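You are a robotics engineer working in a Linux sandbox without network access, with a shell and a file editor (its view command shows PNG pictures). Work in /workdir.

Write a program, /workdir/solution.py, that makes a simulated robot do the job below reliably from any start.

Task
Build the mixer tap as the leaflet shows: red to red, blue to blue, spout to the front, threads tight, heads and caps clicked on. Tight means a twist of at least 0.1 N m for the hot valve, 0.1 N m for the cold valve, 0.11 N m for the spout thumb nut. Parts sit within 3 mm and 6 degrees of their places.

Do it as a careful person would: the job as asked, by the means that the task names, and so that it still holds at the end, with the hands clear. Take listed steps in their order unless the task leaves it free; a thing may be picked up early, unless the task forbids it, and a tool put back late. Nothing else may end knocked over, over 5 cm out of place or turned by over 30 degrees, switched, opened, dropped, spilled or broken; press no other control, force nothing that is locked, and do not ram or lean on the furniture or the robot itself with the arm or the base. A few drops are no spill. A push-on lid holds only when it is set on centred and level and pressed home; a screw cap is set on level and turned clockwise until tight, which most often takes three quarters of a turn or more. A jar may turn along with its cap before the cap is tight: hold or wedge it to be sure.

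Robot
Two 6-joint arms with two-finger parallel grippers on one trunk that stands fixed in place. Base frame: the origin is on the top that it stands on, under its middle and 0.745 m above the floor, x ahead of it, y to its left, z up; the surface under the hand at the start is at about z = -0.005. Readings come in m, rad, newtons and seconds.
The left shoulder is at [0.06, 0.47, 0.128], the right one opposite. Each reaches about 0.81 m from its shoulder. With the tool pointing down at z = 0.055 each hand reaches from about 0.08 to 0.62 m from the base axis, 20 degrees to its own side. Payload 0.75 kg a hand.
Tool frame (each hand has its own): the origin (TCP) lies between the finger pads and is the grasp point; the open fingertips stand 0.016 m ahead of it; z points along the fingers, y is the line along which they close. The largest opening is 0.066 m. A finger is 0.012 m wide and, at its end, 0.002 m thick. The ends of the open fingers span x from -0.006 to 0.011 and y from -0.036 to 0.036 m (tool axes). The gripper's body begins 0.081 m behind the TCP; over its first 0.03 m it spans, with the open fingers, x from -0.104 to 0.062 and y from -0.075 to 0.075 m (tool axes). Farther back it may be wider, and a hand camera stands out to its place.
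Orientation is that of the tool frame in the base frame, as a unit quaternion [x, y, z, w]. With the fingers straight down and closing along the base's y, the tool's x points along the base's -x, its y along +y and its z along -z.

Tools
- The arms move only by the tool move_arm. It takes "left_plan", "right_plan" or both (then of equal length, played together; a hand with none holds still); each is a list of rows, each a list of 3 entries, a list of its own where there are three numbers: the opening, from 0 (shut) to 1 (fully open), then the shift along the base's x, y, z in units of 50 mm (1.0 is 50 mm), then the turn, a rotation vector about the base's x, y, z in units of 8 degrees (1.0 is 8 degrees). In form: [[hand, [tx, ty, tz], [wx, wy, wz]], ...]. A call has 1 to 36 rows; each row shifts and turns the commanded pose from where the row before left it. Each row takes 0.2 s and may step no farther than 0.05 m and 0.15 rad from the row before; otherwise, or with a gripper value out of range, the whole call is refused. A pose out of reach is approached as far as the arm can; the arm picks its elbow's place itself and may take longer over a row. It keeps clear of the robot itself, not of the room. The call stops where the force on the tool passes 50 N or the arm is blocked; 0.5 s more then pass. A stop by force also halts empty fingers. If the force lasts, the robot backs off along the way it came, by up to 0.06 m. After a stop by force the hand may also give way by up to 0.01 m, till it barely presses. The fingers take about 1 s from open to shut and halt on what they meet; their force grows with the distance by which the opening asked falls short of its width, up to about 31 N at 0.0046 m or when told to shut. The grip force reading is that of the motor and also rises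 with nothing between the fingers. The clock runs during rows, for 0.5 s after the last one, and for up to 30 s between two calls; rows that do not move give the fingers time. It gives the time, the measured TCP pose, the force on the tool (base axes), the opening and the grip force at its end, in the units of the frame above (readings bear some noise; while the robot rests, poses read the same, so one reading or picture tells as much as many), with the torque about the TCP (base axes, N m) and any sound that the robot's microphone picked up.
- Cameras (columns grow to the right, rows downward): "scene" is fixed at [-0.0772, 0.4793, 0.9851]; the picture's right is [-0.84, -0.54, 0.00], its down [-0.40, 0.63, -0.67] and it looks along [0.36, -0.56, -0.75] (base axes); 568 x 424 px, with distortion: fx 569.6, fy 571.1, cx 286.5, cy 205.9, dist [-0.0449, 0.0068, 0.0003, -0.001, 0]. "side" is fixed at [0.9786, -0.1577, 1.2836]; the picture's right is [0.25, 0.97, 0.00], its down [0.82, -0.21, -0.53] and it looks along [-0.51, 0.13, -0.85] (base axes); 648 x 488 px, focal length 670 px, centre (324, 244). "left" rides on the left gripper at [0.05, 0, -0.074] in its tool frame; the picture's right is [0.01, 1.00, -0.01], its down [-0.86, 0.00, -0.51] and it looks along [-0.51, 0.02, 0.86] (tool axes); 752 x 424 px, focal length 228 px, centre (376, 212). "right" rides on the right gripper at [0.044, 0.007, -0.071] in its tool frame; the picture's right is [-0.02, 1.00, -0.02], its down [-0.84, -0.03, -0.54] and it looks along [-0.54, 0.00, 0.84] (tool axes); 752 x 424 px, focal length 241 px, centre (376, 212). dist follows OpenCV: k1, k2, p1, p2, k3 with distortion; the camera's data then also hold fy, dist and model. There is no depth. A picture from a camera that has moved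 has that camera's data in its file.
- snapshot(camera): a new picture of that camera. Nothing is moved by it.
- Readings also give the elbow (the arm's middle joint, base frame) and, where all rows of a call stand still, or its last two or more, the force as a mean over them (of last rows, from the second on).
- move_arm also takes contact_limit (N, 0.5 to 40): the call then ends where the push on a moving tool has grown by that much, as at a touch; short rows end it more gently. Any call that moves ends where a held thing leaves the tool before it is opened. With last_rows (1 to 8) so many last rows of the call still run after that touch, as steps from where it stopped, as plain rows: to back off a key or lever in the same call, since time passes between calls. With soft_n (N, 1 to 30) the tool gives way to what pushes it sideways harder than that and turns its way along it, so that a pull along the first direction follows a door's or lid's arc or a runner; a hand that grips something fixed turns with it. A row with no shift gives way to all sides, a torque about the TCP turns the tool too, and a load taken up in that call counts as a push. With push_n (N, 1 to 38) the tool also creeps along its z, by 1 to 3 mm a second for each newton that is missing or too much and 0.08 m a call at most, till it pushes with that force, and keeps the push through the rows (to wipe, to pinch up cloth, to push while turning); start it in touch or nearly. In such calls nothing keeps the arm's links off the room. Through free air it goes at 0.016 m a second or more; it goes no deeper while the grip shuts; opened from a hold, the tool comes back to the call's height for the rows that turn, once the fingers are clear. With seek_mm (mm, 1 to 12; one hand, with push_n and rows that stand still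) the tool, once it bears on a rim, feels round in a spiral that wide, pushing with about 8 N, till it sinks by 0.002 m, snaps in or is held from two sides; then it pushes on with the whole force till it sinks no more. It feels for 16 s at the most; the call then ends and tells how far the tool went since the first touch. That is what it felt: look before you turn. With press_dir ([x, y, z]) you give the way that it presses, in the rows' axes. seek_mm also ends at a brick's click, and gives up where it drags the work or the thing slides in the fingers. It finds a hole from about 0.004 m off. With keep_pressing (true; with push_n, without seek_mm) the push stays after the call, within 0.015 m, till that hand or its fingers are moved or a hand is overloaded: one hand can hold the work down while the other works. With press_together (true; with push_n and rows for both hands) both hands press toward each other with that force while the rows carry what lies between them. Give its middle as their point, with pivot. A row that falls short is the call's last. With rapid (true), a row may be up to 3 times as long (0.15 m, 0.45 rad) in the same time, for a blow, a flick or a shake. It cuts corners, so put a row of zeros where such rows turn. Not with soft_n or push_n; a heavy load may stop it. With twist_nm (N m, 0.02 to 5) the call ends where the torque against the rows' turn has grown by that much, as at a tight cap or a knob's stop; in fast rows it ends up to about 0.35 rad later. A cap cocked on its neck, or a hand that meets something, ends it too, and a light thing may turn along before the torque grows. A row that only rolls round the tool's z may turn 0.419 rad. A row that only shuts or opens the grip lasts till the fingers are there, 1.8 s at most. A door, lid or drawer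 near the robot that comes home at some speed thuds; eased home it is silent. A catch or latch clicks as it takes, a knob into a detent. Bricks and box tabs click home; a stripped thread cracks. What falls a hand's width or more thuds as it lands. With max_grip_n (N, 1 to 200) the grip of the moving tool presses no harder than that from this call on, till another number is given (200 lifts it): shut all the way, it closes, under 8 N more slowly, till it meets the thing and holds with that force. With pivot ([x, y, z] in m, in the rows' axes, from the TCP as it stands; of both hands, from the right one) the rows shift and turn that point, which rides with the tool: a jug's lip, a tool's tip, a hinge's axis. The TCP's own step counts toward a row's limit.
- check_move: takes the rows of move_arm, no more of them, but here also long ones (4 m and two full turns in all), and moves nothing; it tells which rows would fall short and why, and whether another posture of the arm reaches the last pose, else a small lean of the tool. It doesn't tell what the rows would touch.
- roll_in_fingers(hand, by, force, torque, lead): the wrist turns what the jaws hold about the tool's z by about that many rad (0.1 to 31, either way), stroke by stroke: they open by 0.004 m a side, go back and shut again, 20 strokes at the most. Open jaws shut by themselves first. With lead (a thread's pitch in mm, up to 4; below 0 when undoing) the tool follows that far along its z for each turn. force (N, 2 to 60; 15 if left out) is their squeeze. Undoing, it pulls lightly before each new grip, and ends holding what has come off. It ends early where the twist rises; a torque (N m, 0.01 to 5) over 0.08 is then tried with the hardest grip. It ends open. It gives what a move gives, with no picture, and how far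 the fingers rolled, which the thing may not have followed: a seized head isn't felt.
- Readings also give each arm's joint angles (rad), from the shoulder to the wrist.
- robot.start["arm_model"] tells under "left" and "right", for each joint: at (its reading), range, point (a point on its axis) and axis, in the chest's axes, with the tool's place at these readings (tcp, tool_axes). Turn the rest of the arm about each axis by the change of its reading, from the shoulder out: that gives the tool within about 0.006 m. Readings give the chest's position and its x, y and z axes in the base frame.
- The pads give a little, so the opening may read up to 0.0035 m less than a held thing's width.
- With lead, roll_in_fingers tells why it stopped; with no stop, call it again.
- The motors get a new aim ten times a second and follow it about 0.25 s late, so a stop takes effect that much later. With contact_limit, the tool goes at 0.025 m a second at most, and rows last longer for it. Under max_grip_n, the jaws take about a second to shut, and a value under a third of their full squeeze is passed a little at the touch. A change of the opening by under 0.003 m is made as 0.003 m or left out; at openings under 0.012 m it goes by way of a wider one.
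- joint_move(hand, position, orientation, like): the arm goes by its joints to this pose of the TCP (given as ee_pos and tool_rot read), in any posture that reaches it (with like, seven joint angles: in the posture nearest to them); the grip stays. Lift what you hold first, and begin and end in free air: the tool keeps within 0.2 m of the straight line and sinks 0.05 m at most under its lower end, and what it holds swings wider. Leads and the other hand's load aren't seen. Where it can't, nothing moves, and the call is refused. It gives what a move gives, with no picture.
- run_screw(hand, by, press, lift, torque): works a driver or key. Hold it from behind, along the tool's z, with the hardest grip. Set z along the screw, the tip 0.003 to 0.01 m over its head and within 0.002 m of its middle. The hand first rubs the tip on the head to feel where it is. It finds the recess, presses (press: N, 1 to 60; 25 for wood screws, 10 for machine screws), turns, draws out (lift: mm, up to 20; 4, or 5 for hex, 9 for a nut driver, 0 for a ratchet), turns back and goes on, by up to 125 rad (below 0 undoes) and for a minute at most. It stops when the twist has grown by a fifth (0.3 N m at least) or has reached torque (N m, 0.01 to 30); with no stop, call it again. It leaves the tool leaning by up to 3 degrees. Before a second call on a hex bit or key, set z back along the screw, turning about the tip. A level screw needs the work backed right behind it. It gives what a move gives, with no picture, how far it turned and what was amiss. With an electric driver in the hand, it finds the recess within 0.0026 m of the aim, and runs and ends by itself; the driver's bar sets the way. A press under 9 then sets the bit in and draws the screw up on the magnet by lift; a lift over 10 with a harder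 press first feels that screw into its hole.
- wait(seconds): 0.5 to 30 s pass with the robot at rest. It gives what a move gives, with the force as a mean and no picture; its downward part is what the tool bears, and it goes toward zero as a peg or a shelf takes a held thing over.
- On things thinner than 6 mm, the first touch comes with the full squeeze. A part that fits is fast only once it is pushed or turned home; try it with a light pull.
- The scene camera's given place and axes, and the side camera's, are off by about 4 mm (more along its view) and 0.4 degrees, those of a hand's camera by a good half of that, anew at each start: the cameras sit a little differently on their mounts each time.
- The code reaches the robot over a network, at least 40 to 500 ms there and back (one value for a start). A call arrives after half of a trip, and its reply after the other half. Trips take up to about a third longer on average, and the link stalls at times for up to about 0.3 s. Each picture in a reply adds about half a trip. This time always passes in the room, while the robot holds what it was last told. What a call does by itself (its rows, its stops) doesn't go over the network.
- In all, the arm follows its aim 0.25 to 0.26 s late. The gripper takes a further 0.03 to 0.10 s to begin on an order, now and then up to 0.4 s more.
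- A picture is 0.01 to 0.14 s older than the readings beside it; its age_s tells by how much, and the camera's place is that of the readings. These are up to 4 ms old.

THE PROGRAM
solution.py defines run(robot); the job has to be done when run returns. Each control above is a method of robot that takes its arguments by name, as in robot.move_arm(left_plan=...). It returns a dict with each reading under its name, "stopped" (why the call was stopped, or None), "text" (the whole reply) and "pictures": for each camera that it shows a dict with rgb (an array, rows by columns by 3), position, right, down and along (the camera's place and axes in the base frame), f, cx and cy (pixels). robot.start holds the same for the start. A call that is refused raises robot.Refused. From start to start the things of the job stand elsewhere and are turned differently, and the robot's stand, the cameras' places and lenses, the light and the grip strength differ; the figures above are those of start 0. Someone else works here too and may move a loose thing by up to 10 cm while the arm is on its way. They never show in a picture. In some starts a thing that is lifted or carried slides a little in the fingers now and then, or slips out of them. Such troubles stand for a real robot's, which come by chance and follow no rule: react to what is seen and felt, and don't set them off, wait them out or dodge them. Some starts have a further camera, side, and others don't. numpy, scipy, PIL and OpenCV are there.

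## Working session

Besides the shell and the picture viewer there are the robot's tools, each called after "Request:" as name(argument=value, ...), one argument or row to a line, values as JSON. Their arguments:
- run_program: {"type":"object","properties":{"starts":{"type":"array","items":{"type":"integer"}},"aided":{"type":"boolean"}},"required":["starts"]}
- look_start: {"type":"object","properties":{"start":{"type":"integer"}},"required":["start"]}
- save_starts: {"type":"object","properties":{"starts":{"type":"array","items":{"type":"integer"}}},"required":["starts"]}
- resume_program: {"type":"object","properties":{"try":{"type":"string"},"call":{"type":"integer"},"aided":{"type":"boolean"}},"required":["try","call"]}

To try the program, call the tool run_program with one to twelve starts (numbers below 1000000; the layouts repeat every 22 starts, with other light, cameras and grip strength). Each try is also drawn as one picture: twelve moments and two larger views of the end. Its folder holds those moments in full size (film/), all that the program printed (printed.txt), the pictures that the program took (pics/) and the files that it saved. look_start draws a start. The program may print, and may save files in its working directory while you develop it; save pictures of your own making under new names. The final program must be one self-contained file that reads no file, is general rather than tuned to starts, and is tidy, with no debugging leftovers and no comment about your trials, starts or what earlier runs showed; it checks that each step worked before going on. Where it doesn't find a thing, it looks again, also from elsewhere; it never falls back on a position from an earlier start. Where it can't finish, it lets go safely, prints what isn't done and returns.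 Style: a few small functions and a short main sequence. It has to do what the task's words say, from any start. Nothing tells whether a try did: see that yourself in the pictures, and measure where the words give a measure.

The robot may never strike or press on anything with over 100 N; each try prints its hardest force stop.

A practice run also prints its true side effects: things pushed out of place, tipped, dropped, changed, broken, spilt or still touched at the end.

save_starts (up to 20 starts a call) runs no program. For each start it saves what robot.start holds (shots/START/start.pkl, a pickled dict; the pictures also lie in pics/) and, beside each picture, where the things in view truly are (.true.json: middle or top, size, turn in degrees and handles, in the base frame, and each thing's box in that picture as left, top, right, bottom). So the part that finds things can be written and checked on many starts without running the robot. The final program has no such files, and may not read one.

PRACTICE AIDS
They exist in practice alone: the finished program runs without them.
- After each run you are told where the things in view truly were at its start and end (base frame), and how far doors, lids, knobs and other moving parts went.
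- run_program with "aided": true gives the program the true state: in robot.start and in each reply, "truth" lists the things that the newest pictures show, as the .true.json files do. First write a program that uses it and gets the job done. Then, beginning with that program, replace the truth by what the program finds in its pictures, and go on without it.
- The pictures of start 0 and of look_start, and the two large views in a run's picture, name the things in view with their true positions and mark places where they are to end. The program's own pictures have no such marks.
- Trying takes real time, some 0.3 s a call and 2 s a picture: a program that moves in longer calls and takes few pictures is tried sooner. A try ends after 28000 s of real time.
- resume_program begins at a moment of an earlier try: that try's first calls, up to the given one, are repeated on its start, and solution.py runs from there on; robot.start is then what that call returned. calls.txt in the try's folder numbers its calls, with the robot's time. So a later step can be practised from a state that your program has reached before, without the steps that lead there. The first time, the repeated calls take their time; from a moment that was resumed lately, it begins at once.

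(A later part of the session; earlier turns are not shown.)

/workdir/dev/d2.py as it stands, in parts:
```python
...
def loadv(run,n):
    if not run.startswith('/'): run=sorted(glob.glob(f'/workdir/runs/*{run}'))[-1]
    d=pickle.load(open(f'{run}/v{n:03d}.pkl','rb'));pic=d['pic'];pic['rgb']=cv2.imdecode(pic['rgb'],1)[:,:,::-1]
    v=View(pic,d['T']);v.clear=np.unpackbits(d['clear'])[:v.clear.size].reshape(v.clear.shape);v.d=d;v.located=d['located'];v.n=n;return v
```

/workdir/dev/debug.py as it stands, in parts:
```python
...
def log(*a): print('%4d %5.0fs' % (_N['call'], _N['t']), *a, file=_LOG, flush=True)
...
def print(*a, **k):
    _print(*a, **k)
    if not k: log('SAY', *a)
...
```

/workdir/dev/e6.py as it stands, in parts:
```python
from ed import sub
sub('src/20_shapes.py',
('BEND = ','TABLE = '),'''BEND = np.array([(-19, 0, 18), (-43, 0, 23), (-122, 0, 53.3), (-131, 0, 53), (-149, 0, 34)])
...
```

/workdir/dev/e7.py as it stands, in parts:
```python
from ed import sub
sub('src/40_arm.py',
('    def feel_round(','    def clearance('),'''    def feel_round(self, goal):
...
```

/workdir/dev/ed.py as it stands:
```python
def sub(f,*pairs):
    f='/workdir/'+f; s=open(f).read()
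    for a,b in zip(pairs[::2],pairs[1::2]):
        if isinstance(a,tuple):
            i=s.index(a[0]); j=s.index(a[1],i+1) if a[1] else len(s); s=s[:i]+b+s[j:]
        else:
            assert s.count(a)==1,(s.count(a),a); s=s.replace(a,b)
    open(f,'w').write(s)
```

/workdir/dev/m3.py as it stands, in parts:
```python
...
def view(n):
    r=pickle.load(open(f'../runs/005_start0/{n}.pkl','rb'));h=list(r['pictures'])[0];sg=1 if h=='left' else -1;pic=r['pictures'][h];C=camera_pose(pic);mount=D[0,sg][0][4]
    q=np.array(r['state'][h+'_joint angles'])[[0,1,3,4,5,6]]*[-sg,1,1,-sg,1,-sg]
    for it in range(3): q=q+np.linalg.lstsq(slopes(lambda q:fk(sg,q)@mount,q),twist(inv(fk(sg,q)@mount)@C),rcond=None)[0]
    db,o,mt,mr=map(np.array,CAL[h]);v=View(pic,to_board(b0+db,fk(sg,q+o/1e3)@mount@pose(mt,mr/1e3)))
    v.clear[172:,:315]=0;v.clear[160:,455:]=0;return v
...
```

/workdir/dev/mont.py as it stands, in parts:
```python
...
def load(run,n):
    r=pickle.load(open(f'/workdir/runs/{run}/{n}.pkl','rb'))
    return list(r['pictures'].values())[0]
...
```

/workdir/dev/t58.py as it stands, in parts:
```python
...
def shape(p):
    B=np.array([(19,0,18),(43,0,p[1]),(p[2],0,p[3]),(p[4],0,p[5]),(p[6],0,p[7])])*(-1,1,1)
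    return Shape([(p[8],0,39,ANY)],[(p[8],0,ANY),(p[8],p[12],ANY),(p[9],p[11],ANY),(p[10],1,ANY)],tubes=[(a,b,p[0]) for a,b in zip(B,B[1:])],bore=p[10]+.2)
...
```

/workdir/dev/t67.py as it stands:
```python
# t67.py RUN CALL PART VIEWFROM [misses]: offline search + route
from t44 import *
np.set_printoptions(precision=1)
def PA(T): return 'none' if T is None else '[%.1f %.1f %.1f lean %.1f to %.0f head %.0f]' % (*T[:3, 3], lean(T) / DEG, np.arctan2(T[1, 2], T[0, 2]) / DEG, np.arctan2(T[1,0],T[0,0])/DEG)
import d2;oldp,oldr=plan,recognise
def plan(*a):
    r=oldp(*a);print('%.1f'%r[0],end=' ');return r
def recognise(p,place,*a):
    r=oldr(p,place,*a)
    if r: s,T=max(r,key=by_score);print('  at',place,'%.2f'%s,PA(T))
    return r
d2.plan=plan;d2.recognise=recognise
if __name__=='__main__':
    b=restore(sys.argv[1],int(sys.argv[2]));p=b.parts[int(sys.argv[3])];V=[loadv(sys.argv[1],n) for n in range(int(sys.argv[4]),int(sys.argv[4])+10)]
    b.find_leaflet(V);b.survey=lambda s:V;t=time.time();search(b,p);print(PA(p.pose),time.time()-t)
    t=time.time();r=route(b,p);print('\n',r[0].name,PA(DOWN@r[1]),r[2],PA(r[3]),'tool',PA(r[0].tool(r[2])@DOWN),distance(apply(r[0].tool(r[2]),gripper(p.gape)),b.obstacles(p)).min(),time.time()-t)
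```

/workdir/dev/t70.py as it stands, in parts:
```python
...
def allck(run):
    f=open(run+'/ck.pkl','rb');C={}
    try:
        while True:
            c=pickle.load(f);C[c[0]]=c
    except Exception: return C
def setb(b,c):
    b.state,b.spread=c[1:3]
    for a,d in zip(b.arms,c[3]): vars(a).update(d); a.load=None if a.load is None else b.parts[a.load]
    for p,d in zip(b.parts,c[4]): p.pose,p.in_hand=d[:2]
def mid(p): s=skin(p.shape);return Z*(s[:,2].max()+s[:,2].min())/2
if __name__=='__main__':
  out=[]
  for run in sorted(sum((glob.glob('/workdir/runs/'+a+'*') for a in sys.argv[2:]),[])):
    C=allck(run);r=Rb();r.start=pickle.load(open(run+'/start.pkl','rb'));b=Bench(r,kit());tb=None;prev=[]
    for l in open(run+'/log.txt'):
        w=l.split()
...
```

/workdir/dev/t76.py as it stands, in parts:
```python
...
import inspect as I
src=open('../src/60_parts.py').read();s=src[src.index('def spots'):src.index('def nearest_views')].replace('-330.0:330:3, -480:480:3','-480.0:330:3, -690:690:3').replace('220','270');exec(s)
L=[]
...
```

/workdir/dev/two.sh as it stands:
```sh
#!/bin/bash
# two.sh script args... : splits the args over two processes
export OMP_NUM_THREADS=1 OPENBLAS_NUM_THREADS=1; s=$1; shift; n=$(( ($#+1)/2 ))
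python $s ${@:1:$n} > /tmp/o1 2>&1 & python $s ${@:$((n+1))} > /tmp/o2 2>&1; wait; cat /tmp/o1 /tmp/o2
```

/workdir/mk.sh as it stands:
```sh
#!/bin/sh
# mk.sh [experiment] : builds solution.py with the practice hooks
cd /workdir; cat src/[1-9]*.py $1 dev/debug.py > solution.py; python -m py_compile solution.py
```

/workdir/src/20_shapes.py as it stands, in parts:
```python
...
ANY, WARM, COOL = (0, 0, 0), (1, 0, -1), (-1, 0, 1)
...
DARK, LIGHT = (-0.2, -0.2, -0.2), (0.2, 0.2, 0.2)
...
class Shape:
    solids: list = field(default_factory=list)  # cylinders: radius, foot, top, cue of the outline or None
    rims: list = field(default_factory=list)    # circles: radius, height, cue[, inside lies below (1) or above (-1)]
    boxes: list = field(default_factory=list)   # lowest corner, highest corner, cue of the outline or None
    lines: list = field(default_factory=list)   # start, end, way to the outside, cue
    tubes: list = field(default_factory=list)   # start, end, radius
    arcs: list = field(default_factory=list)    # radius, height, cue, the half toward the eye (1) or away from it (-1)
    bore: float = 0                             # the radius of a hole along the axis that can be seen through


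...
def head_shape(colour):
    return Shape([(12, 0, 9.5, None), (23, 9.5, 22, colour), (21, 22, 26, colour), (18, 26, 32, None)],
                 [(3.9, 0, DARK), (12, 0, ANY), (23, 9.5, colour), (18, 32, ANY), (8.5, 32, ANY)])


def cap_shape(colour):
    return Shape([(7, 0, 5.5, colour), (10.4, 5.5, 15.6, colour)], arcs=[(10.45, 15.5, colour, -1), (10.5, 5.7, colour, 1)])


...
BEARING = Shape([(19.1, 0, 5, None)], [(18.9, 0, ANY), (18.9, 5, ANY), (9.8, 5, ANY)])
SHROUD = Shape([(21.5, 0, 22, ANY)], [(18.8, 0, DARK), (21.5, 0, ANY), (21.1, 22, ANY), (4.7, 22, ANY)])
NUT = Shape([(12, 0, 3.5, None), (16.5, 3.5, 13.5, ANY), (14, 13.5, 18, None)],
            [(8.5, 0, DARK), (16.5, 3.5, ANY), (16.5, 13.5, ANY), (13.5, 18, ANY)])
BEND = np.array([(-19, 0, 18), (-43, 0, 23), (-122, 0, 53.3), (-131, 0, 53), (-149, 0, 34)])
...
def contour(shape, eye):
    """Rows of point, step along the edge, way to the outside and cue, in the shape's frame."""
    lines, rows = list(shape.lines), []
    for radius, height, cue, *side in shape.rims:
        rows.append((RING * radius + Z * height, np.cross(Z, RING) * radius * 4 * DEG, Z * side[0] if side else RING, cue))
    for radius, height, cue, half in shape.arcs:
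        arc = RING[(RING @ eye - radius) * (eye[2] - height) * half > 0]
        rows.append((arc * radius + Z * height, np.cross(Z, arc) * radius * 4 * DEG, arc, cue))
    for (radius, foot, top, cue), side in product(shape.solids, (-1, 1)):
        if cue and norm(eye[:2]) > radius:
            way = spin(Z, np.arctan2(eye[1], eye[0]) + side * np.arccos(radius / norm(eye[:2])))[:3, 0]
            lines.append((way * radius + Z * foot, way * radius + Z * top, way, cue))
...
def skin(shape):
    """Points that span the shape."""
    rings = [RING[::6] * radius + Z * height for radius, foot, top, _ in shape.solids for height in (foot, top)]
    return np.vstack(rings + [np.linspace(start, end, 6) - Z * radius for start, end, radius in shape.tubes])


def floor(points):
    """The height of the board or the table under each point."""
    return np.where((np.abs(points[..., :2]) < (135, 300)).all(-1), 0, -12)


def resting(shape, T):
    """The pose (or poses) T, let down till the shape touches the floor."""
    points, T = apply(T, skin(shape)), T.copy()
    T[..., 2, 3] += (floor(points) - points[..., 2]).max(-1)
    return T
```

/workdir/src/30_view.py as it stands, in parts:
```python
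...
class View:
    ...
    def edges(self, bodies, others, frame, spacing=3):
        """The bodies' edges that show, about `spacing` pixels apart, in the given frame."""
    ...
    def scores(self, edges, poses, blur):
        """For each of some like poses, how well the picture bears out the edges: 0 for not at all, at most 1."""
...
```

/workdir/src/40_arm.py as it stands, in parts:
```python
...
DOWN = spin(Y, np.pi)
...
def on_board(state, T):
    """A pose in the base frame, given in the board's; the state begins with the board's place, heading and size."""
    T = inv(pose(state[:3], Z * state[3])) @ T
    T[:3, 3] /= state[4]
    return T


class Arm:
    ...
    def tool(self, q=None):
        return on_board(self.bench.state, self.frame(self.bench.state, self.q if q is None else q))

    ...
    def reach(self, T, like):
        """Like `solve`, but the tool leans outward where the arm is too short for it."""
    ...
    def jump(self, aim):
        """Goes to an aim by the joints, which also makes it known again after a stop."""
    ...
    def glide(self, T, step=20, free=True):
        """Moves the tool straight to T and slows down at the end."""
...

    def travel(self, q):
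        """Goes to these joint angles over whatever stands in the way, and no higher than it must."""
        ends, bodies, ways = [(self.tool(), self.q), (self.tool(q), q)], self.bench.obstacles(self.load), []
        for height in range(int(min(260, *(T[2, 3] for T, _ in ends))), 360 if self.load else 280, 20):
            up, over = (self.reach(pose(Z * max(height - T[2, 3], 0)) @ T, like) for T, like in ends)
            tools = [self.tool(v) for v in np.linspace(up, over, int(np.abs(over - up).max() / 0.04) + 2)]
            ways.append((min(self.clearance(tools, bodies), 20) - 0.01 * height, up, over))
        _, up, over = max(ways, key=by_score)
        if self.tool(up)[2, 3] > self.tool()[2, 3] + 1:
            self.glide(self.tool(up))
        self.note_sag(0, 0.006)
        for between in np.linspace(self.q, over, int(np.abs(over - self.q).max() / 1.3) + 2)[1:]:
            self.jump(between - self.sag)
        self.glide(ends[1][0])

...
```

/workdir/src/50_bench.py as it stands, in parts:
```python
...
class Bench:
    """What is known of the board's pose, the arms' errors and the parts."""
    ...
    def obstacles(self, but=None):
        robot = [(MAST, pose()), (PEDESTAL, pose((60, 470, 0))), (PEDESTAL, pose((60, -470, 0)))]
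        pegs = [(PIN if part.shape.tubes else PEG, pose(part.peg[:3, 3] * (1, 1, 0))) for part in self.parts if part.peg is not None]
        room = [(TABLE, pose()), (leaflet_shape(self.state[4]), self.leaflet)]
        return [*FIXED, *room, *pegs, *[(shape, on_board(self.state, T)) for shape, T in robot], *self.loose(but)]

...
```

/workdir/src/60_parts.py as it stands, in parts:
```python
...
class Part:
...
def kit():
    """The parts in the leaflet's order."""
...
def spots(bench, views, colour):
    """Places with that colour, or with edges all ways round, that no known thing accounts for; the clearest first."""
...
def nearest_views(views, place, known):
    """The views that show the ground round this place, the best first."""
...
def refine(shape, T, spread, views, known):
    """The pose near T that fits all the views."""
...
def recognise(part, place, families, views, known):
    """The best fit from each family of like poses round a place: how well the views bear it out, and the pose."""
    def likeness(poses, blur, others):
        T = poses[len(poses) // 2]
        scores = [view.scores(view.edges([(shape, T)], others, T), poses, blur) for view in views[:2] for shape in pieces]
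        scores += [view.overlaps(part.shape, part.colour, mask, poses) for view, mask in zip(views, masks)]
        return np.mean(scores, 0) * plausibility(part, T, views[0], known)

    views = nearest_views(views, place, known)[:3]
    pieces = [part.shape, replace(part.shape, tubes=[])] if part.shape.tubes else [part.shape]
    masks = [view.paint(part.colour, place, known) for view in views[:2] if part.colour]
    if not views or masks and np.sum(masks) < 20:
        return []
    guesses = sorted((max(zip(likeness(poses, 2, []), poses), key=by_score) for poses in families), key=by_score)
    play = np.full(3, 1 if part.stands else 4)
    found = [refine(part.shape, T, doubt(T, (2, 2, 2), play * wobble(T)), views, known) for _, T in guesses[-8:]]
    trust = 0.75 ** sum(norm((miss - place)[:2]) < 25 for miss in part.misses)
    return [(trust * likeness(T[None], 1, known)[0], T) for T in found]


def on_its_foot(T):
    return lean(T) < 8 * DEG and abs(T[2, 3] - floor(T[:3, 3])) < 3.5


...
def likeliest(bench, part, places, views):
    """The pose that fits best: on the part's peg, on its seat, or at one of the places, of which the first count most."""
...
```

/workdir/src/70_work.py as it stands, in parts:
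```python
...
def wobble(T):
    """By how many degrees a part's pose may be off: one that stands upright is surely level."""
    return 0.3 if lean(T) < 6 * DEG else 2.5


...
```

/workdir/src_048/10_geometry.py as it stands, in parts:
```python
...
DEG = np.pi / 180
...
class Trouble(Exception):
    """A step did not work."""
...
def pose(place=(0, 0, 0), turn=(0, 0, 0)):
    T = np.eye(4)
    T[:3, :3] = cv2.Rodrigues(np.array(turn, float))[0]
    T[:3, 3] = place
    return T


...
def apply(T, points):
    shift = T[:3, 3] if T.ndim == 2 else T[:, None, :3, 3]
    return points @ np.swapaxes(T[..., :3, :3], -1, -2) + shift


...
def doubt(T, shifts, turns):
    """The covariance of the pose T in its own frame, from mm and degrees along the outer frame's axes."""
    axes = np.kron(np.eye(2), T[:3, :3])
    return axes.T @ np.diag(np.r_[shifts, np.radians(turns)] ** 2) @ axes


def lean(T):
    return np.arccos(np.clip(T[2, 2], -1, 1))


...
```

View /workdir/v/a.png

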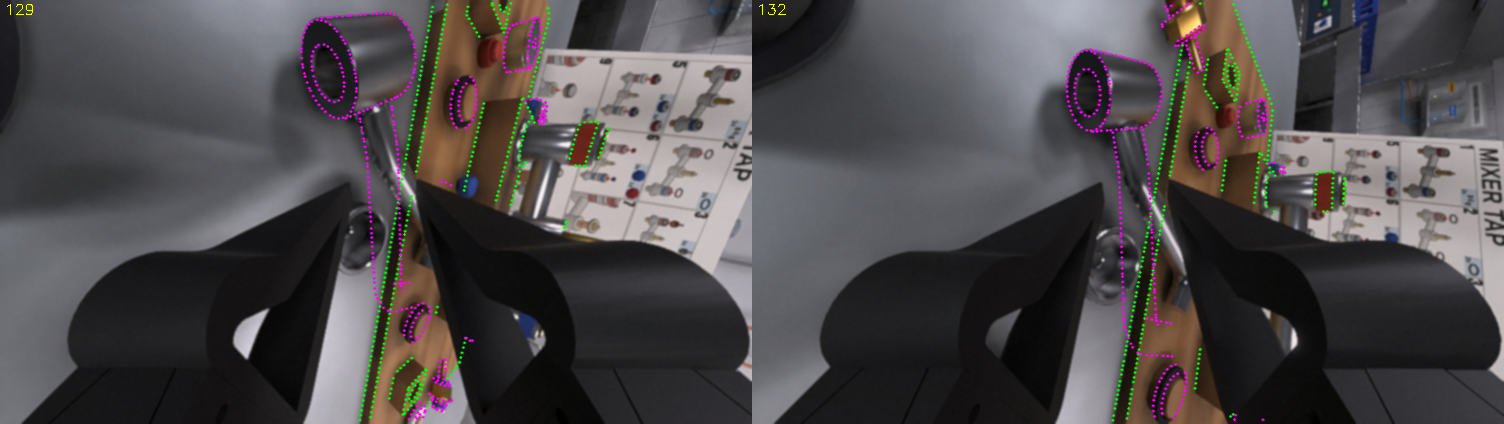

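```bash
cd /workdir/dev && python - <<'E'
from ed import sub
sub('src/20_shapes.py','[(3.9, 0, DARK), (12, 0, ANY), (23, 9.5, colour), (18, 32, ANY), (8.5, 32, ANY)])','[(12, 0, ANY), (23, 9.5, colour), (18, 32, ANY), (8.5, 32, ANY)], marks=[(3.9, 0, DARK)])',
'[(18.8, 0, DARK), (21.5, 0, ANY), (21.1, 22, ANY), (4.7, 22, ANY)])','[(21.5, 0, ANY), (21.1, 22, ANY), (4.7, 22, ANY)], marks=[(18.2, 0, DARK)])',
'[(8.5, 0, DARK), (16.5, 3.5, ANY), (16.5, 13.5, ANY), (13.5, 18, ANY)])','[(16.5, 3.5, ANY), (16.5, 13.5, ANY), (13.5, 18, ANY)], marks=[(4.2, 0, DARK)])',
'(10.4, 5.5, 15.6, colour)], arcs=[(10.45, 15.5, colour, -1), (10.5, 5.7, colour, 1)])','(10.4, 5.5, 15.6, colour)],\n                 arcs=[(10.45, 15.5, colour, -1), (10.5, 5.7, colour, 1)], marks=[(7, 0, ANY)])',
'    bore: float','    marks: list = field(default_factory=list)   # rims by which the underside is told from the top\n    bore: float',
'*side in shape.rims:','*side in shape.rims + shape.marks:')
E
cat > t79.py <<'E'
# the underside's marks in the close-ups of run 050
from t70 import *
from t67 import PA,oldr,oldp
import d2;d2.recognise=oldr;d2.plan=oldp
np.set_printoptions(precision=2);_C={}
CASES=[(1,103,8,0),(1,229,6,180),(1,292,6,180),(1,494,12,180),(1,585,4,180),(1,730,9,90),(15,117,8,180),(15,237,6,0),(15,303,6,0),(15,417,12,0),(15,534,4,-1),(15,622,9,180),(15,820,11,90),
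(4,107,8,0),(4,211,6,180),(4,306,6,90),(4,471,12,0),(4,574,4,0),(4,672,9,180),(4,767,11,13),(4,828,11,13),(9,120,7,0),(9,230,12,0),(9,334,5,180),(9,407,5,180),(9,487,8,-1),(9,593,11,90)]
def case50(s,call,i,pre='050'):
    run='/workdir/runs/%s_start%d'%(pre,s)
    if run not in _C: _C.clear();_C[run]=allck(run)
    r=Rb();r.start=pickle.load(open(run+'/start.pkl','rb'));b=Bench(r,kit());setb(b,_C[run][call-1]);N=[];M=[]
    for l in open(run+'/log.txt'):
        w=l.split()
        if w[2]=='look': N.append(int(w[3]))
        if w[2]=='IDENT' and N: M.append(N);N=[]
        if w[2]=='FOUND' and int(w[0])==call: break
    if N: M.append(N)
    if len(M[-1])>3: M.append([])
    V=[v for v in (loadv(run,n) for n in M[-2][-10:]) if v.located];C=[v for v in (loadv(run,n) for n in M[-1]) if v.located]
    return b,b.parts[i],_C[run][call][4][i][0],V,C
if __name__=='__main__':
  for k in map(int,sys.argv[1:]):
    s,call,i,tilt=CASES[k]
    if i==11 or tilt==90: continue
    b,p,T,V,C=case50(s,call,i);c=apply(T,mid(p));known=b.obstacles();o=[]
    for turn in (pose(),DOWN):
        T=resting(p.shape,pose(c)@turn);W=nearest_views(V+C,c,known)[:3];T=refine(p.shape,T,doubt(T,(2,2,2),[.3]*3),W,known)
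        o.append(np.array([v.scores(v.edges([(p.shape,T)],known,T),T[None],1)[0] for v in W]))
    E=[v.edges([(Shape(p.shape.marks*0,p.shape.marks),T)],[(p.shape,T)],T,1) for v in W]
    print(k,p.name,tilt,*o,np.array([v.scores(e,T[None],1)[0] for v,e in zip(W,E)]),[len(e) for e in E])
E
./two.sh t79.py $(seq 0 26) | sort -k3,3 -k4,4n
```

```text
25 hot cap -1 [0.92 0.95 0.96] [0.7  0.69 0.71] [0.38 0.34 0.37] [56, 56, 56]
0 hot cap 0 [0.95 0.83 0.5 ] [0.74 0.65 0.52] [0.48 0.33 0.16] [38, 41, 15]
13 hot cap 0 [0.96 0.93 0.95] [0.69 0.71 0.71] [0.35 0.4  0.38] [57, 57, 57]
11 cold cap 180 [0.6  0.33 0.94] [0.88 0.72 0.72] [0.8  0.54 0.66] [55, 53, 53]
18 cold cap 180 [0.96 0.95 0.9 ] [0.91 0.92 0.88] [0.86 0.87 0.82] [57, 57, 56]
6 hot cap 180 [0.97 0.96 0.97] [0.87 0.89 0.9 ] [0.79 0.83 0.81] [55, 53, 53]
21 cold head 0 [0.84 0.82 0.73] [0.53 0.4  0.47] [-0.24 -0.47 -0.16] [32, 32, 32]
7 hot head 0 [0.26 0.19 0.85] [0.51 0.53 0.17] [-0.71 -0.4   0.15] [32, 31, 31]
8 hot head 0 [0.87 0.81 0.82] [0.48 0.54 0.48] [-0.75 -0.45 -0.16] [32, 31, 31]
1 hot head 180 [0.46 0.48 0.44] [0.71 0.73 0.65] [0.6  0.63 0.36] [32, 32, 32]
14 hot head 180 [0.47 0.45 0.45] [0.7  0.67 0.69] [0.77 0.21 0.5 ] [35, 31, 34]
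2 hot head 180 [0.46 0.51 0.5 ] [0.74 0.72 0.75] [0.55 0.42 0.45] [32, 32, 32]
16 thumb nut 0 [0.46 0.43 0.61] [0.5  0.48 0.6 ] [-0.    0.02  0.02] [34, 34, 34]
22 thumb nut 0 [0.53 0.59 0.62] [0.49 0.57 0.53] [0.01 0.02 0.  ] [33, 33, 33]
9 thumb nut 0 [0.64 0.54 0.52] [0.62 0.53 0.55] [0.01 0.   0.  ] [33, 32, 32]
3 thumb nut 180 [0.59 0.48 0.53] [0.59 0.59 0.58] [0.78 0.84 0.57] [32, 32, 32]
10 hot shroud -1 [0.56 0.61 0.6 ] [0.76 0.78 0.66] [0.76 0.75 0.68] [90, 90, 90]
17 hot shroud 0 [0.7  0.69 0.62] [0.52 0.45 0.41] [0.15 0.02 0.01] [90, 90, 90]
23 cold shroud 180 [0.77 0.55 0.73] [0.76 0.67 0.69] [0.89 0.61 0.85] [90, 90, 90]
24 cold shroud 180 [0.67 0.54 0.71] [0.68 0.66 0.75] [0.81 0.63 0.84] [90, 90, 90]
4 hot shroud 180 [0.61 0.56 0.61] [0.76 0.72 0.82] [0.66 0.74 0.85] [90, 90, 90]
```

```bash
cd /workdir/dev && python - <<'E'
from ed import sub
sub('src/60_parts.py','''    views = nearest_views(views, place, known)[:3]
''','''    def underside(view, T):
        marks = view.edges([(Shape(rims=part.shape.marks), T)], [(part.shape, T), *known], T, 1) if part.shape.marks else []
        return 0.55 * (view.scores(marks, T[None], 1)[0] - 0.25) if len(marks) > 12 and lean(T) > 60 * DEG else 0

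    views = nearest_views(views, place, known)[:3]
''',('    guesses = sorted(','\n\ndef on_its_foot'),'''    guesses = [max(zip(likeness(poses, 2, []), poses), key=by_score) for poses in families]
    guesses.sort(key=lambda guess: guess[0] + (abs(guess[1][2, 2]) > 0.999))  # upright and upside down are always tried
    play = np.full(3, 1 if part.stands else 4)
    found = [refine(part.shape, T, doubt(T, (2, 2, 2), play * wobble(T)), views, known) for _, T in guesses[-8:]]
    trust = 0.75 ** sum(norm((miss - place)[:2]) < 25 for miss in part.misses)
    return [(trust * (likeness(T[None], 1, known)[0] + np.mean([underside(view, T) for view in views])), T) for T in found]
''')
sub('src/40_arm.py','''            self.glide(self.tool(up))
''','''            self.rise(self.tool(up))
''','''    def travel(''','''    def rise(self, T):
        """Glides up to T. The robot holds a hand back near its mast, so it is then led farther out."""
        away = (T - on_board(self.bench.state, pose()))[:3, 3] * (1, 1, 0)
        self.glide(T)
        for out in (20, 40, 60):
            if self.tool()[2, 3] > T[2, 3] - 20:
                return
            self.jump(self.reach(pose(away * out / norm(away)) @ T, self.q) - self.SAG)
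        raise Trouble("the hand does not rise")

    def travel(''')
E
cat > t80.py <<'E'
from t79 import *
F=[]
def rec(p,place,*a):
    r=oldr(p,place,*a);F.extend(r);return r
d2.recognise=rec;np.set_printoptions(precision=0)
for k in map(int,sys.argv[1:]):
    s,call,i,tilt=CASES[k];b,p,T,V,C=case50(s,call,i);F.clear();t=time.time()
    if k==19: T=likeliest(b,p,spots(b,V,None),V)
    else: c=apply(T,Z*skin(p.shape).mean(0));c[2]=max(c[2],floor(c)+12);T=likeliest(b,p,[c],V+C)
    F.sort(key=by_score,reverse=True);print(k,p.name,tilt,'->','%.0f'%(lean(T)/DEG),'|',*['%.2f:%.0f'%(s,lean(T)/DEG)+(PA(T)[-17:] if i==11 else '') for s,T in F[:5]],'%.0fs'%(time.time()-t))
E
./two.sh t80.py $(seq 0 26) | sort -k3,3 -k4,4n
```

```text
                        ^^^^^^
            ~~~~~^^^^^^^^^^^^^^^^^^^^^^^^^^^
    else: c=apply(T,Z*skin(p.shape).mean(0));c[2]=max(c[2],floor(c)+12);T=likeliest(b,p,[c],V+C)
19 spout 13 -> 12 | 0.66:12 to 151 head -24] 0.66:12 to 151 head -25] 0.66:12 to 151 head -25] 0.63:14 to 153 head -20] 0.59:148 to 155 head -3] 15s
20 spout 13 -> 13 | 0.58:14 to 152 head -29] 0.56:13 to 151 head -24] 0.56:13 to 150 head -24] 0.55:13 to 149 head -29] 0.55:13 to 150 head -37] 7s
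26 spout 90 -> 91 | 0.51:913 to 31 head 121] 0.47:915 to 30 head 120] 0.41:91to -149 head 121] 0.35:937 to 34 head 124] 0.35:1177 to 32 head 127] 7s
    shift = T[:3, 3] if T.ndim == 2 else T[:, None, :3, 3]
25 hot cap -1 -> 0 | 0.96:0 0.84:22 0.84:20 0.84:178 0.83:19 4s
0 hot cap 0 -> 0 | 0.91:0 0.90:62 0.83:62 0.82:44 0.81:20 3s
5 cold cap 90 -> 62 | 0.66:180 0.60:62 0.59:62 0.55:20 0.54:0 2s
11 cold cap 180 -> 178 | 1.07:178 0.72:62 0.72:62 0.71:20 0.69:20 3s
18 cold cap 180 -> 179 | 1.18:179 1.11:60 0.94:0 0.84:20 0.82:20 4s
6 hot cap 180 -> 180 | 1.16:180 0.96:0 0.86:20 0.86:22 0.85:20 4s
21 cold head 0 -> 0 | 0.70:0 0.43:28 0.43:31 0.42:13 0.40:42 7s
7 hot head 0 -> 102 | 0.41:102 0.36:19 0.23:0 0.21:28 0.20:16 7s
8 hot head 0 -> 0 | 0.71:0 0.45:31 0.45:106 0.42:106 0.36:30 7s
15 hot head 90 -> 89 | 0.60:89 0.56:88 0.48:102 0.48:87 0.48:98 7s
1 hot head 180 -> 179 | 0.88:179 0.52:32 0.48:27 0.46:45 0.45:42 7s
14 hot head 180 -> 179 | 0.84:179 0.48:27 0.46:42 0.46:30 0.45:28 8s
2 hot head 180 -> 180 | 0.85:180 0.50:29 0.49:32 0.48:25 0.47:41 7s
  File "/workdir/dev/t80.py", line 9, in <module>
  File "/workdir/src/10_geometry.py", line 39, in apply
16 thumb nut 0 -> 0 | 0.47:0 0.44:25 0.38:18 0.35:29 0.33:17 2s
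22 thumb nut 0 -> 0 | 0.56:0 0.51:29 0.44:27 0.41:17 0.39:16 2s
9 thumb nut 0 -> 0 | 0.57:0 0.42:29 0.42:19 0.41:16 0.41:17 2s
3 thumb nut 180 -> 179 | 0.79:179 0.55:0 0.41:18 0.41:15 0.41:18 2s
AttributeError: 'NoneType' object has no attribute 'ndim'
Traceback (most recent call last):
10 hot shroud -1 -> 179 | 0.96:179 0.75:0 0.49:16 0.48:19 0.46:19 2s
17 hot shroud 0 -> 0 | 0.70:0 0.48:16 0.48:17 0.47:13 0.39:31 2s
23 cold shroud 180 -> 177 | 0.93:177 0.66:0 0.48:20 0.47:18 0.42:19 2s
24 cold shroud 180 -> 177 | 0.87:177 0.61:0 0.45:20 0.43:30 0.43:15 2s
4 hot shroud 180 -> 178 | 0.92:178 0.58:0 0.54:21 0.38:25 0.35:36 3s
```

```bash
cd /workdir && ./mk.sh && rm -rf src_051 && cp -r src src_051 && grep -c "TEST DROP" solution.py
```

```text
0
```

Request:
run_program(
  starts=[55,56,58,60,68,79],
  aided=true,
)

```text
start 55: the program ran to its end; ended at 1711 s after 1030 calls; force stops 0; side effects: none; picture: runs/051_start55/film.png
truly, at the start (base frame, m): valve seal middle [0.163, 0.037, 0.017], turned -97.0 degrees; valve shroud middle [0.33, 0.115, 0.018], turned 86.0 degrees; valve seal middle [0.169, -0.17, 0.017], turned 84.0 degrees; valve shroud middle [0.234, -0.246, 0.018], turned -156.0 degrees; spout bearing middle [0.226, -0.336, 0.017], turned 87.0 degrees; swivel spout middle [0.374, -0.066, 0.038], turned 2.0 degrees; hot valve middle [0.152, 0.169, 0.019], turned -175.0 degrees; hot tap head middle [0.361, 0.064, 0.023], turned -24.0 degrees; hot index cap middle [0.166, -0.018, 0.014], turned 59.0 degrees; cold valve middle [0.2, -0.412, 0.009], turned -52.0 degrees; cold tap head middle [0.381, -0.236, 0.023], turned 9.0 degrees; cold index cap middle [0.18, -0.118, 0.014], turned -87.0 degrees; spout thumb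 nut middle [0.388, -0.313, 0.016], turned -148.0 degrees; mixer body middle [0.27, -0.064, 0.084], turned -88.0 degrees; mixer tap board middle [0.27, -0.064, 0.018], turned -88.0 degrees; mixer tap leaflet middle [0.527, -0.051, 0.126], turned -90.0 degrees
truly, at the end (base frame, m): valve seal middle [0.272, 0.037, 0.106], turned -28.0 degrees; valve shroud middle [0.334, 0.122, 0.018], turned 86.0 degrees; valve seal middle [0.278, -0.149, 0.106], turned 137.0 degrees; valve shroud middle [0.238, -0.239, 0.018], turned -156.0 degrees; spout bearing middle [0.231, -0.329, 0.017], turned 87.0 degrees; swivel spout middle [0.378, -0.059, 0.038], turned 2.0 degrees; hot valve middle [0.272, 0.037, 0.123], turned 144.0 degrees; hot tap head middle [0.365, 0.071, 0.023], turned -24.0 degrees; hot index cap middle [0.174, -0.012, 0.014], turned 57.0 degrees; cold valve middle [0.268, -0.16, 0.129], turned -108.0 degrees; cold tap head middle [0.385, -0.229, 0.023], turned 9.0 degrees; cold index cap middle [0.185, -0.111, 0.014], turned -87.0 degrees; spout thumb nut middle [0.393, -0.306, 0.016], turned -148.0 degrees
cold valve: it is not where it should be
cold valve: it is nowhere to be seen
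cold valve: it is not where it should be
cold valve: it is nowhere to be seen
cold valve: it is nowhere to be seen
cold valve: it is nowhere to be seen
cold valve: it is nowhere to be seen
cold valve: it is nowhere to be seen
cold valve: it is not where it should be
Not done: cold valve, hot shroud, cold shroud, hot head, cold head, hot cap, cold cap, bearing, spout, thumb nut

start 56: the program ran to its end; ended at 2579 s after 1733 calls; force stops 0; side effects: none; picture: runs/051_start56/film.png
truly, at the start (base frame, m): valve seal middle [0.268, 0.025, 0.022], turned 76.0 degrees; valve shroud middle [0.456, -0.247, 0.023], turned 105.0 degrees; valve seal middle [0.26, -0.18, 0.022], turned -107.0 degrees; valve shroud middle [0.365, -0.269, 0.023], turned -112.0 degrees; spout bearing middle [0.305, -0.348, 0.022], turned 96.0 degrees; swivel spout middle [0.469, -0.091, 0.043], turned -2.0 degrees; hot valve middle [0.321, 0.137, 0.024], turned -31.0 degrees; hot tap head middle [0.379, 0.081, 0.028], turned 126.0 degrees; hot index cap middle [0.265, -0.045, 0.019], turned 170.0 degrees; cold valve middle [0.151, -0.35, 0.012], turned 50.0 degrees; cold tap head middle [0.453, 0.057, 0.028], turned -98.0 degrees; cold index cap middle [0.255, -0.098, 0.019], turned -1.0 degrees; spout thumb nut middle [0.303, -0.225, 0.021], turned -81.0 degrees; mixer body middle [0.366, -0.082, 0.088], turned -92.0 degrees; mixer tap board middle [0.366, -0.082, 0.023], turned -92.0 degrees; mixer tap leaflet middle [0.634, -0.128, 0.132], turned -91.0 degrees
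truly, at the end (base frame, m): valve seal middle [0.37, 0.009, 0.11], turned -33.0 degrees; valve shroud middle [0.369, 0.01, 0.124], turned 0.0 degrees; valve seal middle [0.362, -0.174, 0.11], turned -49.0 degrees; valve shroud middle [0.362, -0.175, 0.124], turned -38.0 degrees; spout bearing middle [0.367, -0.083, 0.105], turned 126.0 degrees; swivel spout middle [0.294, -0.081, 0.139], turned -91.0 degrees; hot valve middle [0.369, 0.009, 0.127], turned -120.0 degrees; hot tap head middle [0.369, 0.009, 0.152], turned -49.0 degrees; hot index cap middle [0.369, 0.009, 0.171], turned -43.0 degrees; cold valve middle [0.362, -0.175, 0.127], turned -103.0 degrees; cold tap head middle [0.362, -0.175, 0.152], turned 82.0 degrees; cold index cap middle [0.362, -0.175, 0.171], turned -1.0 degrees; spout thumb nut middle [0.366, -0.083, 0.158], turned -137.0 degrees
cold valve: something is in the hand's way
cold valve: something is in the hand's way
cold valve: something is in the hand's way
hot head: it is not where it should be
thumb nut: it is not where it should be
The tap is built.

start 58: the program ran to its end; ended at 1954 s after 1493 calls; force stops 0; side effects: none; picture: runs/051_start58/film.png
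truly, at the start (base frame, m): valve seal middle [0.22, 0.04, 0.014], turned 109.0 degrees; valve shroud middle [0.384, 0.158, 0.015], turned 168.0 degrees; valve seal middle [0.243, -0.163, 0.014], turned 108.0 degrees; valve shroud middle [0.331, -0.252, 0.015], turned 158.0 degrees; spout bearing middle [0.314, -0.322, 0.014], turned 85.0 degrees; swivel spout middle [0.436, -0.042, 0.035], turned 7.0 degrees; hot valve middle [0.249, 0.189, 0.016], turned -65.0 degrees; hot tap head middle [0.34, 0.105, 0.02], turned 21.0 degrees; hot index cap middle [0.232, -0.038, 0.011], turned -102.0 degrees; cold valve middle [0.193, -0.247, 0.004], turned -179.0 degrees; cold tap head middle [0.441, -0.225, 0.02], turned -152.0 degrees; cold index cap middle [0.236, -0.113, 0.011], turned -70.0 degrees; spout thumb nut middle [0.248, -0.321, 0.013], turned 111.0 degrees; mixer body middle [0.334, -0.049, 0.08], turned -83.0 degrees
truly, at the end (base frame, m): valve seal middle [0.323, 0.042, 0.102], turned -6.0 degrees; valve shroud middle [0.323, 0.043, 0.116], turned 153.0 degrees; valve seal middle [0.344, -0.14, 0.102], turned 160.0 degrees; valve shroud middle [0.344, -0.141, 0.116], turned 177.0 degrees; spout bearing middle [0.334, -0.049, 0.097], turned 107.0 degrees; swivel spout middle [0.262, -0.056, 0.131], turned -84.0 degrees; hot valve middle [0.323, 0.042, 0.119], turned 30.0 degrees; hot tap head middle [0.323, 0.042, 0.144], turned -173.0 degrees; hot index cap middle [0.323, 0.042, 0.163], turned -60.0 degrees; cold valve middle [0.344, -0.141, 0.119], turned -23.0 degrees; cold tap head middle [0.344, -0.141, 0.144], turned -140.0 degrees; cold index cap middle [0.344, -0.141, 0.163], turned -103.0 degrees; spout thumb nut middle [0.333, -0.049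, 0.15], turned 81.0 degrees
cold shroud: it is not where it should be
The tap is built.

start 60: the program ran to its end; ended at 1925 s after 1427 calls; force stops 0; side effects: none; picture: runs/051_start60/film.png
truly, at the start (base frame, m): valve seal middle [0.17, 0.064, 0.013], turned 85.0 degrees; valve shroud middle [0.28, 0.139, 0.014], turned -80.0 degrees; valve seal middle [0.187, -0.136, 0.013], turned 110.0 degrees; valve shroud middle [0.348, 0.157, 0.014], turned -47.0 degrees; spout bearing middle [0.25, -0.294, 0.014], turned 82.0 degrees; swivel spout middle [0.379, -0.024, 0.034], turned 5.0 degrees; hot valve middle [0.107, 0.238, 0.007], turned 128.0 degrees; hot tap head middle [0.391, -0.197, 0.019], turned -177.0 degrees; hot index cap middle [0.191, -0.08, 0.011], turned 50.0 degrees; cold valve middle [0.181, -0.397, 0.004], turned -126.0 degrees; cold tap head middle [0.297, -0.203, 0.019], turned 92.0 degrees; cold index cap middle [0.178, -0.015, 0.011], turned 155.0 degrees; spout thumb nut middle [0.386, -0.344, 0.0], turned 63.0 degrees; mixer body middle [0.278, -0.027, 0.079], turned -85.0 degrees; mixer tap board middle [0.278, -0.027, 0.014], turned -85.0 degrees; mixer tap leaflet middle [0.542, -0.068, 0.124], turned -88.0 degrees
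truly, at the end (base frame, m): valve seal middle [0.271, 0.061, 0.1], turned 79.0 degrees; valve shroud middle [0.285, -0.118, 0.114], turned -34.0 degrees; valve seal middle [0.285, -0.118, 0.1], turned 154.0 degrees; valve shroud middle [0.271, 0.063, 0.114], turned -62.0 degrees; spout bearing middle [0.279, -0.028, 0.095], turned 96.0 degrees; swivel spout middle [0.208, -0.036, 0.129], turned -84.0 degrees; hot valve middle [0.271, 0.062, 0.117], turned 29.0 degrees; hot tap head middle [0.271, 0.062, 0.142], turned -26.0 degrees; hot index cap middle [0.271, 0.062, 0.16], turned 170.0 degrees; cold valve middle [0.285, -0.119, 0.117], turned 166.0 degrees; cold tap head middle [0.285, -0.119, 0.142], turned 166.0 degrees; cold index cap middle [0.285, -0.119, 0.16], turned 140.0 degrees; spout thumb nut middle [0.278, -0.028, 0.147], turned -24.0 degrees
The tap is built.

start 68: the program ran to its end; ended at 1920 s after 1481 calls; force stops 0; side effects: none; picture: runs/051_start68/film.png
truly, at the start (base frame, m): valve seal middle [0.228, 0.097, 0.023], turned 66.0 degrees; valve shroud middle [0.419, 0.101, 0.024], turned 39.0 degrees; valve seal middle [0.207, -0.11, 0.023], turned -78.0 degrees; valve shroud middle [0.278, -0.177, 0.024], turned -121.0 degrees; spout bearing middle [0.243, -0.282, 0.023], turned 87.0 degrees; swivel spout middle [0.424, -0.032, 0.044], turned -5.0 degrees; hot valve middle [0.216, 0.234, 0.025], turned 170.0 degrees; hot tap head middle [0.358, -0.209, 0.029], turned 30.0 degrees; hot index cap middle [0.235, 0.022, 0.02], turned 21.0 degrees; cold valve middle [0.196, -0.247, 0.025], turned -31.0 degrees; cold tap head middle [0.297, 0.149, 0.029], turned 113.0 degrees; cold index cap middle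 [0.214, -0.039, 0.02], turned 107.0 degrees; spout thumb nut middle [0.34, -0.295, 0.022], turned -11.0 degrees; mixer body middle [0.321, -0.017, 0.09], turned -96.0 degrees; mixer tap board middle [0.321, -0.017, 0.024], turned -96.0 degrees; mixer tap leaflet middle [0.586, -0.06, 0.132], turned -95.0 degrees
truly, at the end (base frame, m): valve seal middle [0.328, 0.07, 0.112], turned 8.0 degrees; valve shroud middle [0.328, 0.071, 0.126], turned 9.0 degrees; valve seal middle [0.309, -0.114, 0.112], turned -19.0 degrees; valve shroud middle [0.309, -0.115, 0.126], turned 1.0 degrees; spout bearing middle [0.319, -0.022, 0.107], turned 89.0 degrees; swivel spout middle [0.246, -0.017, 0.142], turned -94.0 degrees; hot valve middle [0.328, 0.071, 0.13], turned -8.0 degrees; hot tap head middle [0.328, 0.071, 0.155], turned -134.0 degrees; hot index cap middle [0.328, 0.071, 0.174], turned 67.0 degrees; cold valve middle [0.308, -0.114, 0.13], turned 142.0 degrees; cold tap head middle [0.308, -0.114, 0.155], turned -140.0 degrees; cold index cap middle [0.308, -0.114, 0.174], turned 62.0 degrees; spout thumb nut middle [0.318, -0.022, 0.161], turned -9.0 degrees
The tap is built.

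start 79: the program ran to its end; ended at 1924 s after 1413 calls; force stops 0; side effects: none; picture: runs/051_start79/film.png
truly, at the start (base frame, m): valve seal middle [0.185, 0.081, 0.017], turned 99.0 degrees; valve shroud middle [0.249, 0.205, 0.018], turned 96.0 degrees; valve seal middle [0.202, -0.106, 0.017], turned 114.0 degrees; valve shroud middle [0.351, 0.143, 0.018], turned -108.0 degrees; spout bearing middle [0.263, -0.253, 0.017], turned 88.0 degrees; swivel spout middle [0.381, 0.0, 0.036], turned 6.0 degrees; hot valve middle [0.068, 0.162, 0.008], turned 29.0 degrees; hot tap head middle [0.305, -0.167, 0.023], turned -178.0 degrees; hot index cap middle [0.189, 0.004, 0.015], turned 38.0 degrees; cold valve middle [0.387, -0.251, 0.022], turned -81.0 degrees; cold tap head middle [0.375, -0.145, 0.023], turned 75.0 degrees; cold index cap middle [0.215, -0.025, 0.015], turned -20.0 degrees; spout thumb nut middle [0.444, -0.231, 0.011], turned -39.0 degrees; mixer body middle [0.287, -0.004, 0.078], turned -85.0 degrees; mixer tap board middle [0.287, -0.004, 0.018], turned -85.0 degrees; mixer tap leaflet middle [0.557, 0.03, 0.129], turned -85.0 degrees
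truly, at the end (base frame, m): valve seal middle [0.279, 0.079, 0.098], turned 97.0 degrees; valve shroud middle [0.279, 0.078, 0.111], turned 66.0 degrees; valve seal middle [0.294, -0.088, 0.098], turned 35.0 degrees; valve shroud middle [0.294, -0.089, 0.111], turned 87.0 degrees; spout bearing middle [0.287, -0.005, 0.093], turned 118.0 degrees; swivel spout middle [0.221, -0.013, 0.124], turned -83.0 degrees; hot valve middle [0.279, 0.079, 0.114], turned 74.0 degrees; hot tap head middle [0.279, 0.079, 0.136], turned 124.0 degrees; hot index cap middle [0.279, 0.079, 0.154], turned 69.0 degrees; cold valve middle [0.294, -0.089, 0.114], turned 26.0 degrees; cold tap head middle [0.294, -0.089, 0.136], turned 105.0 degrees; cold index cap middle [0.294, -0.089, 0.154], turned -111.0 degrees; spout thumb nut middle [0.286, -0.005, 0.142], turned 17.0 degrees
The tap is built.
```

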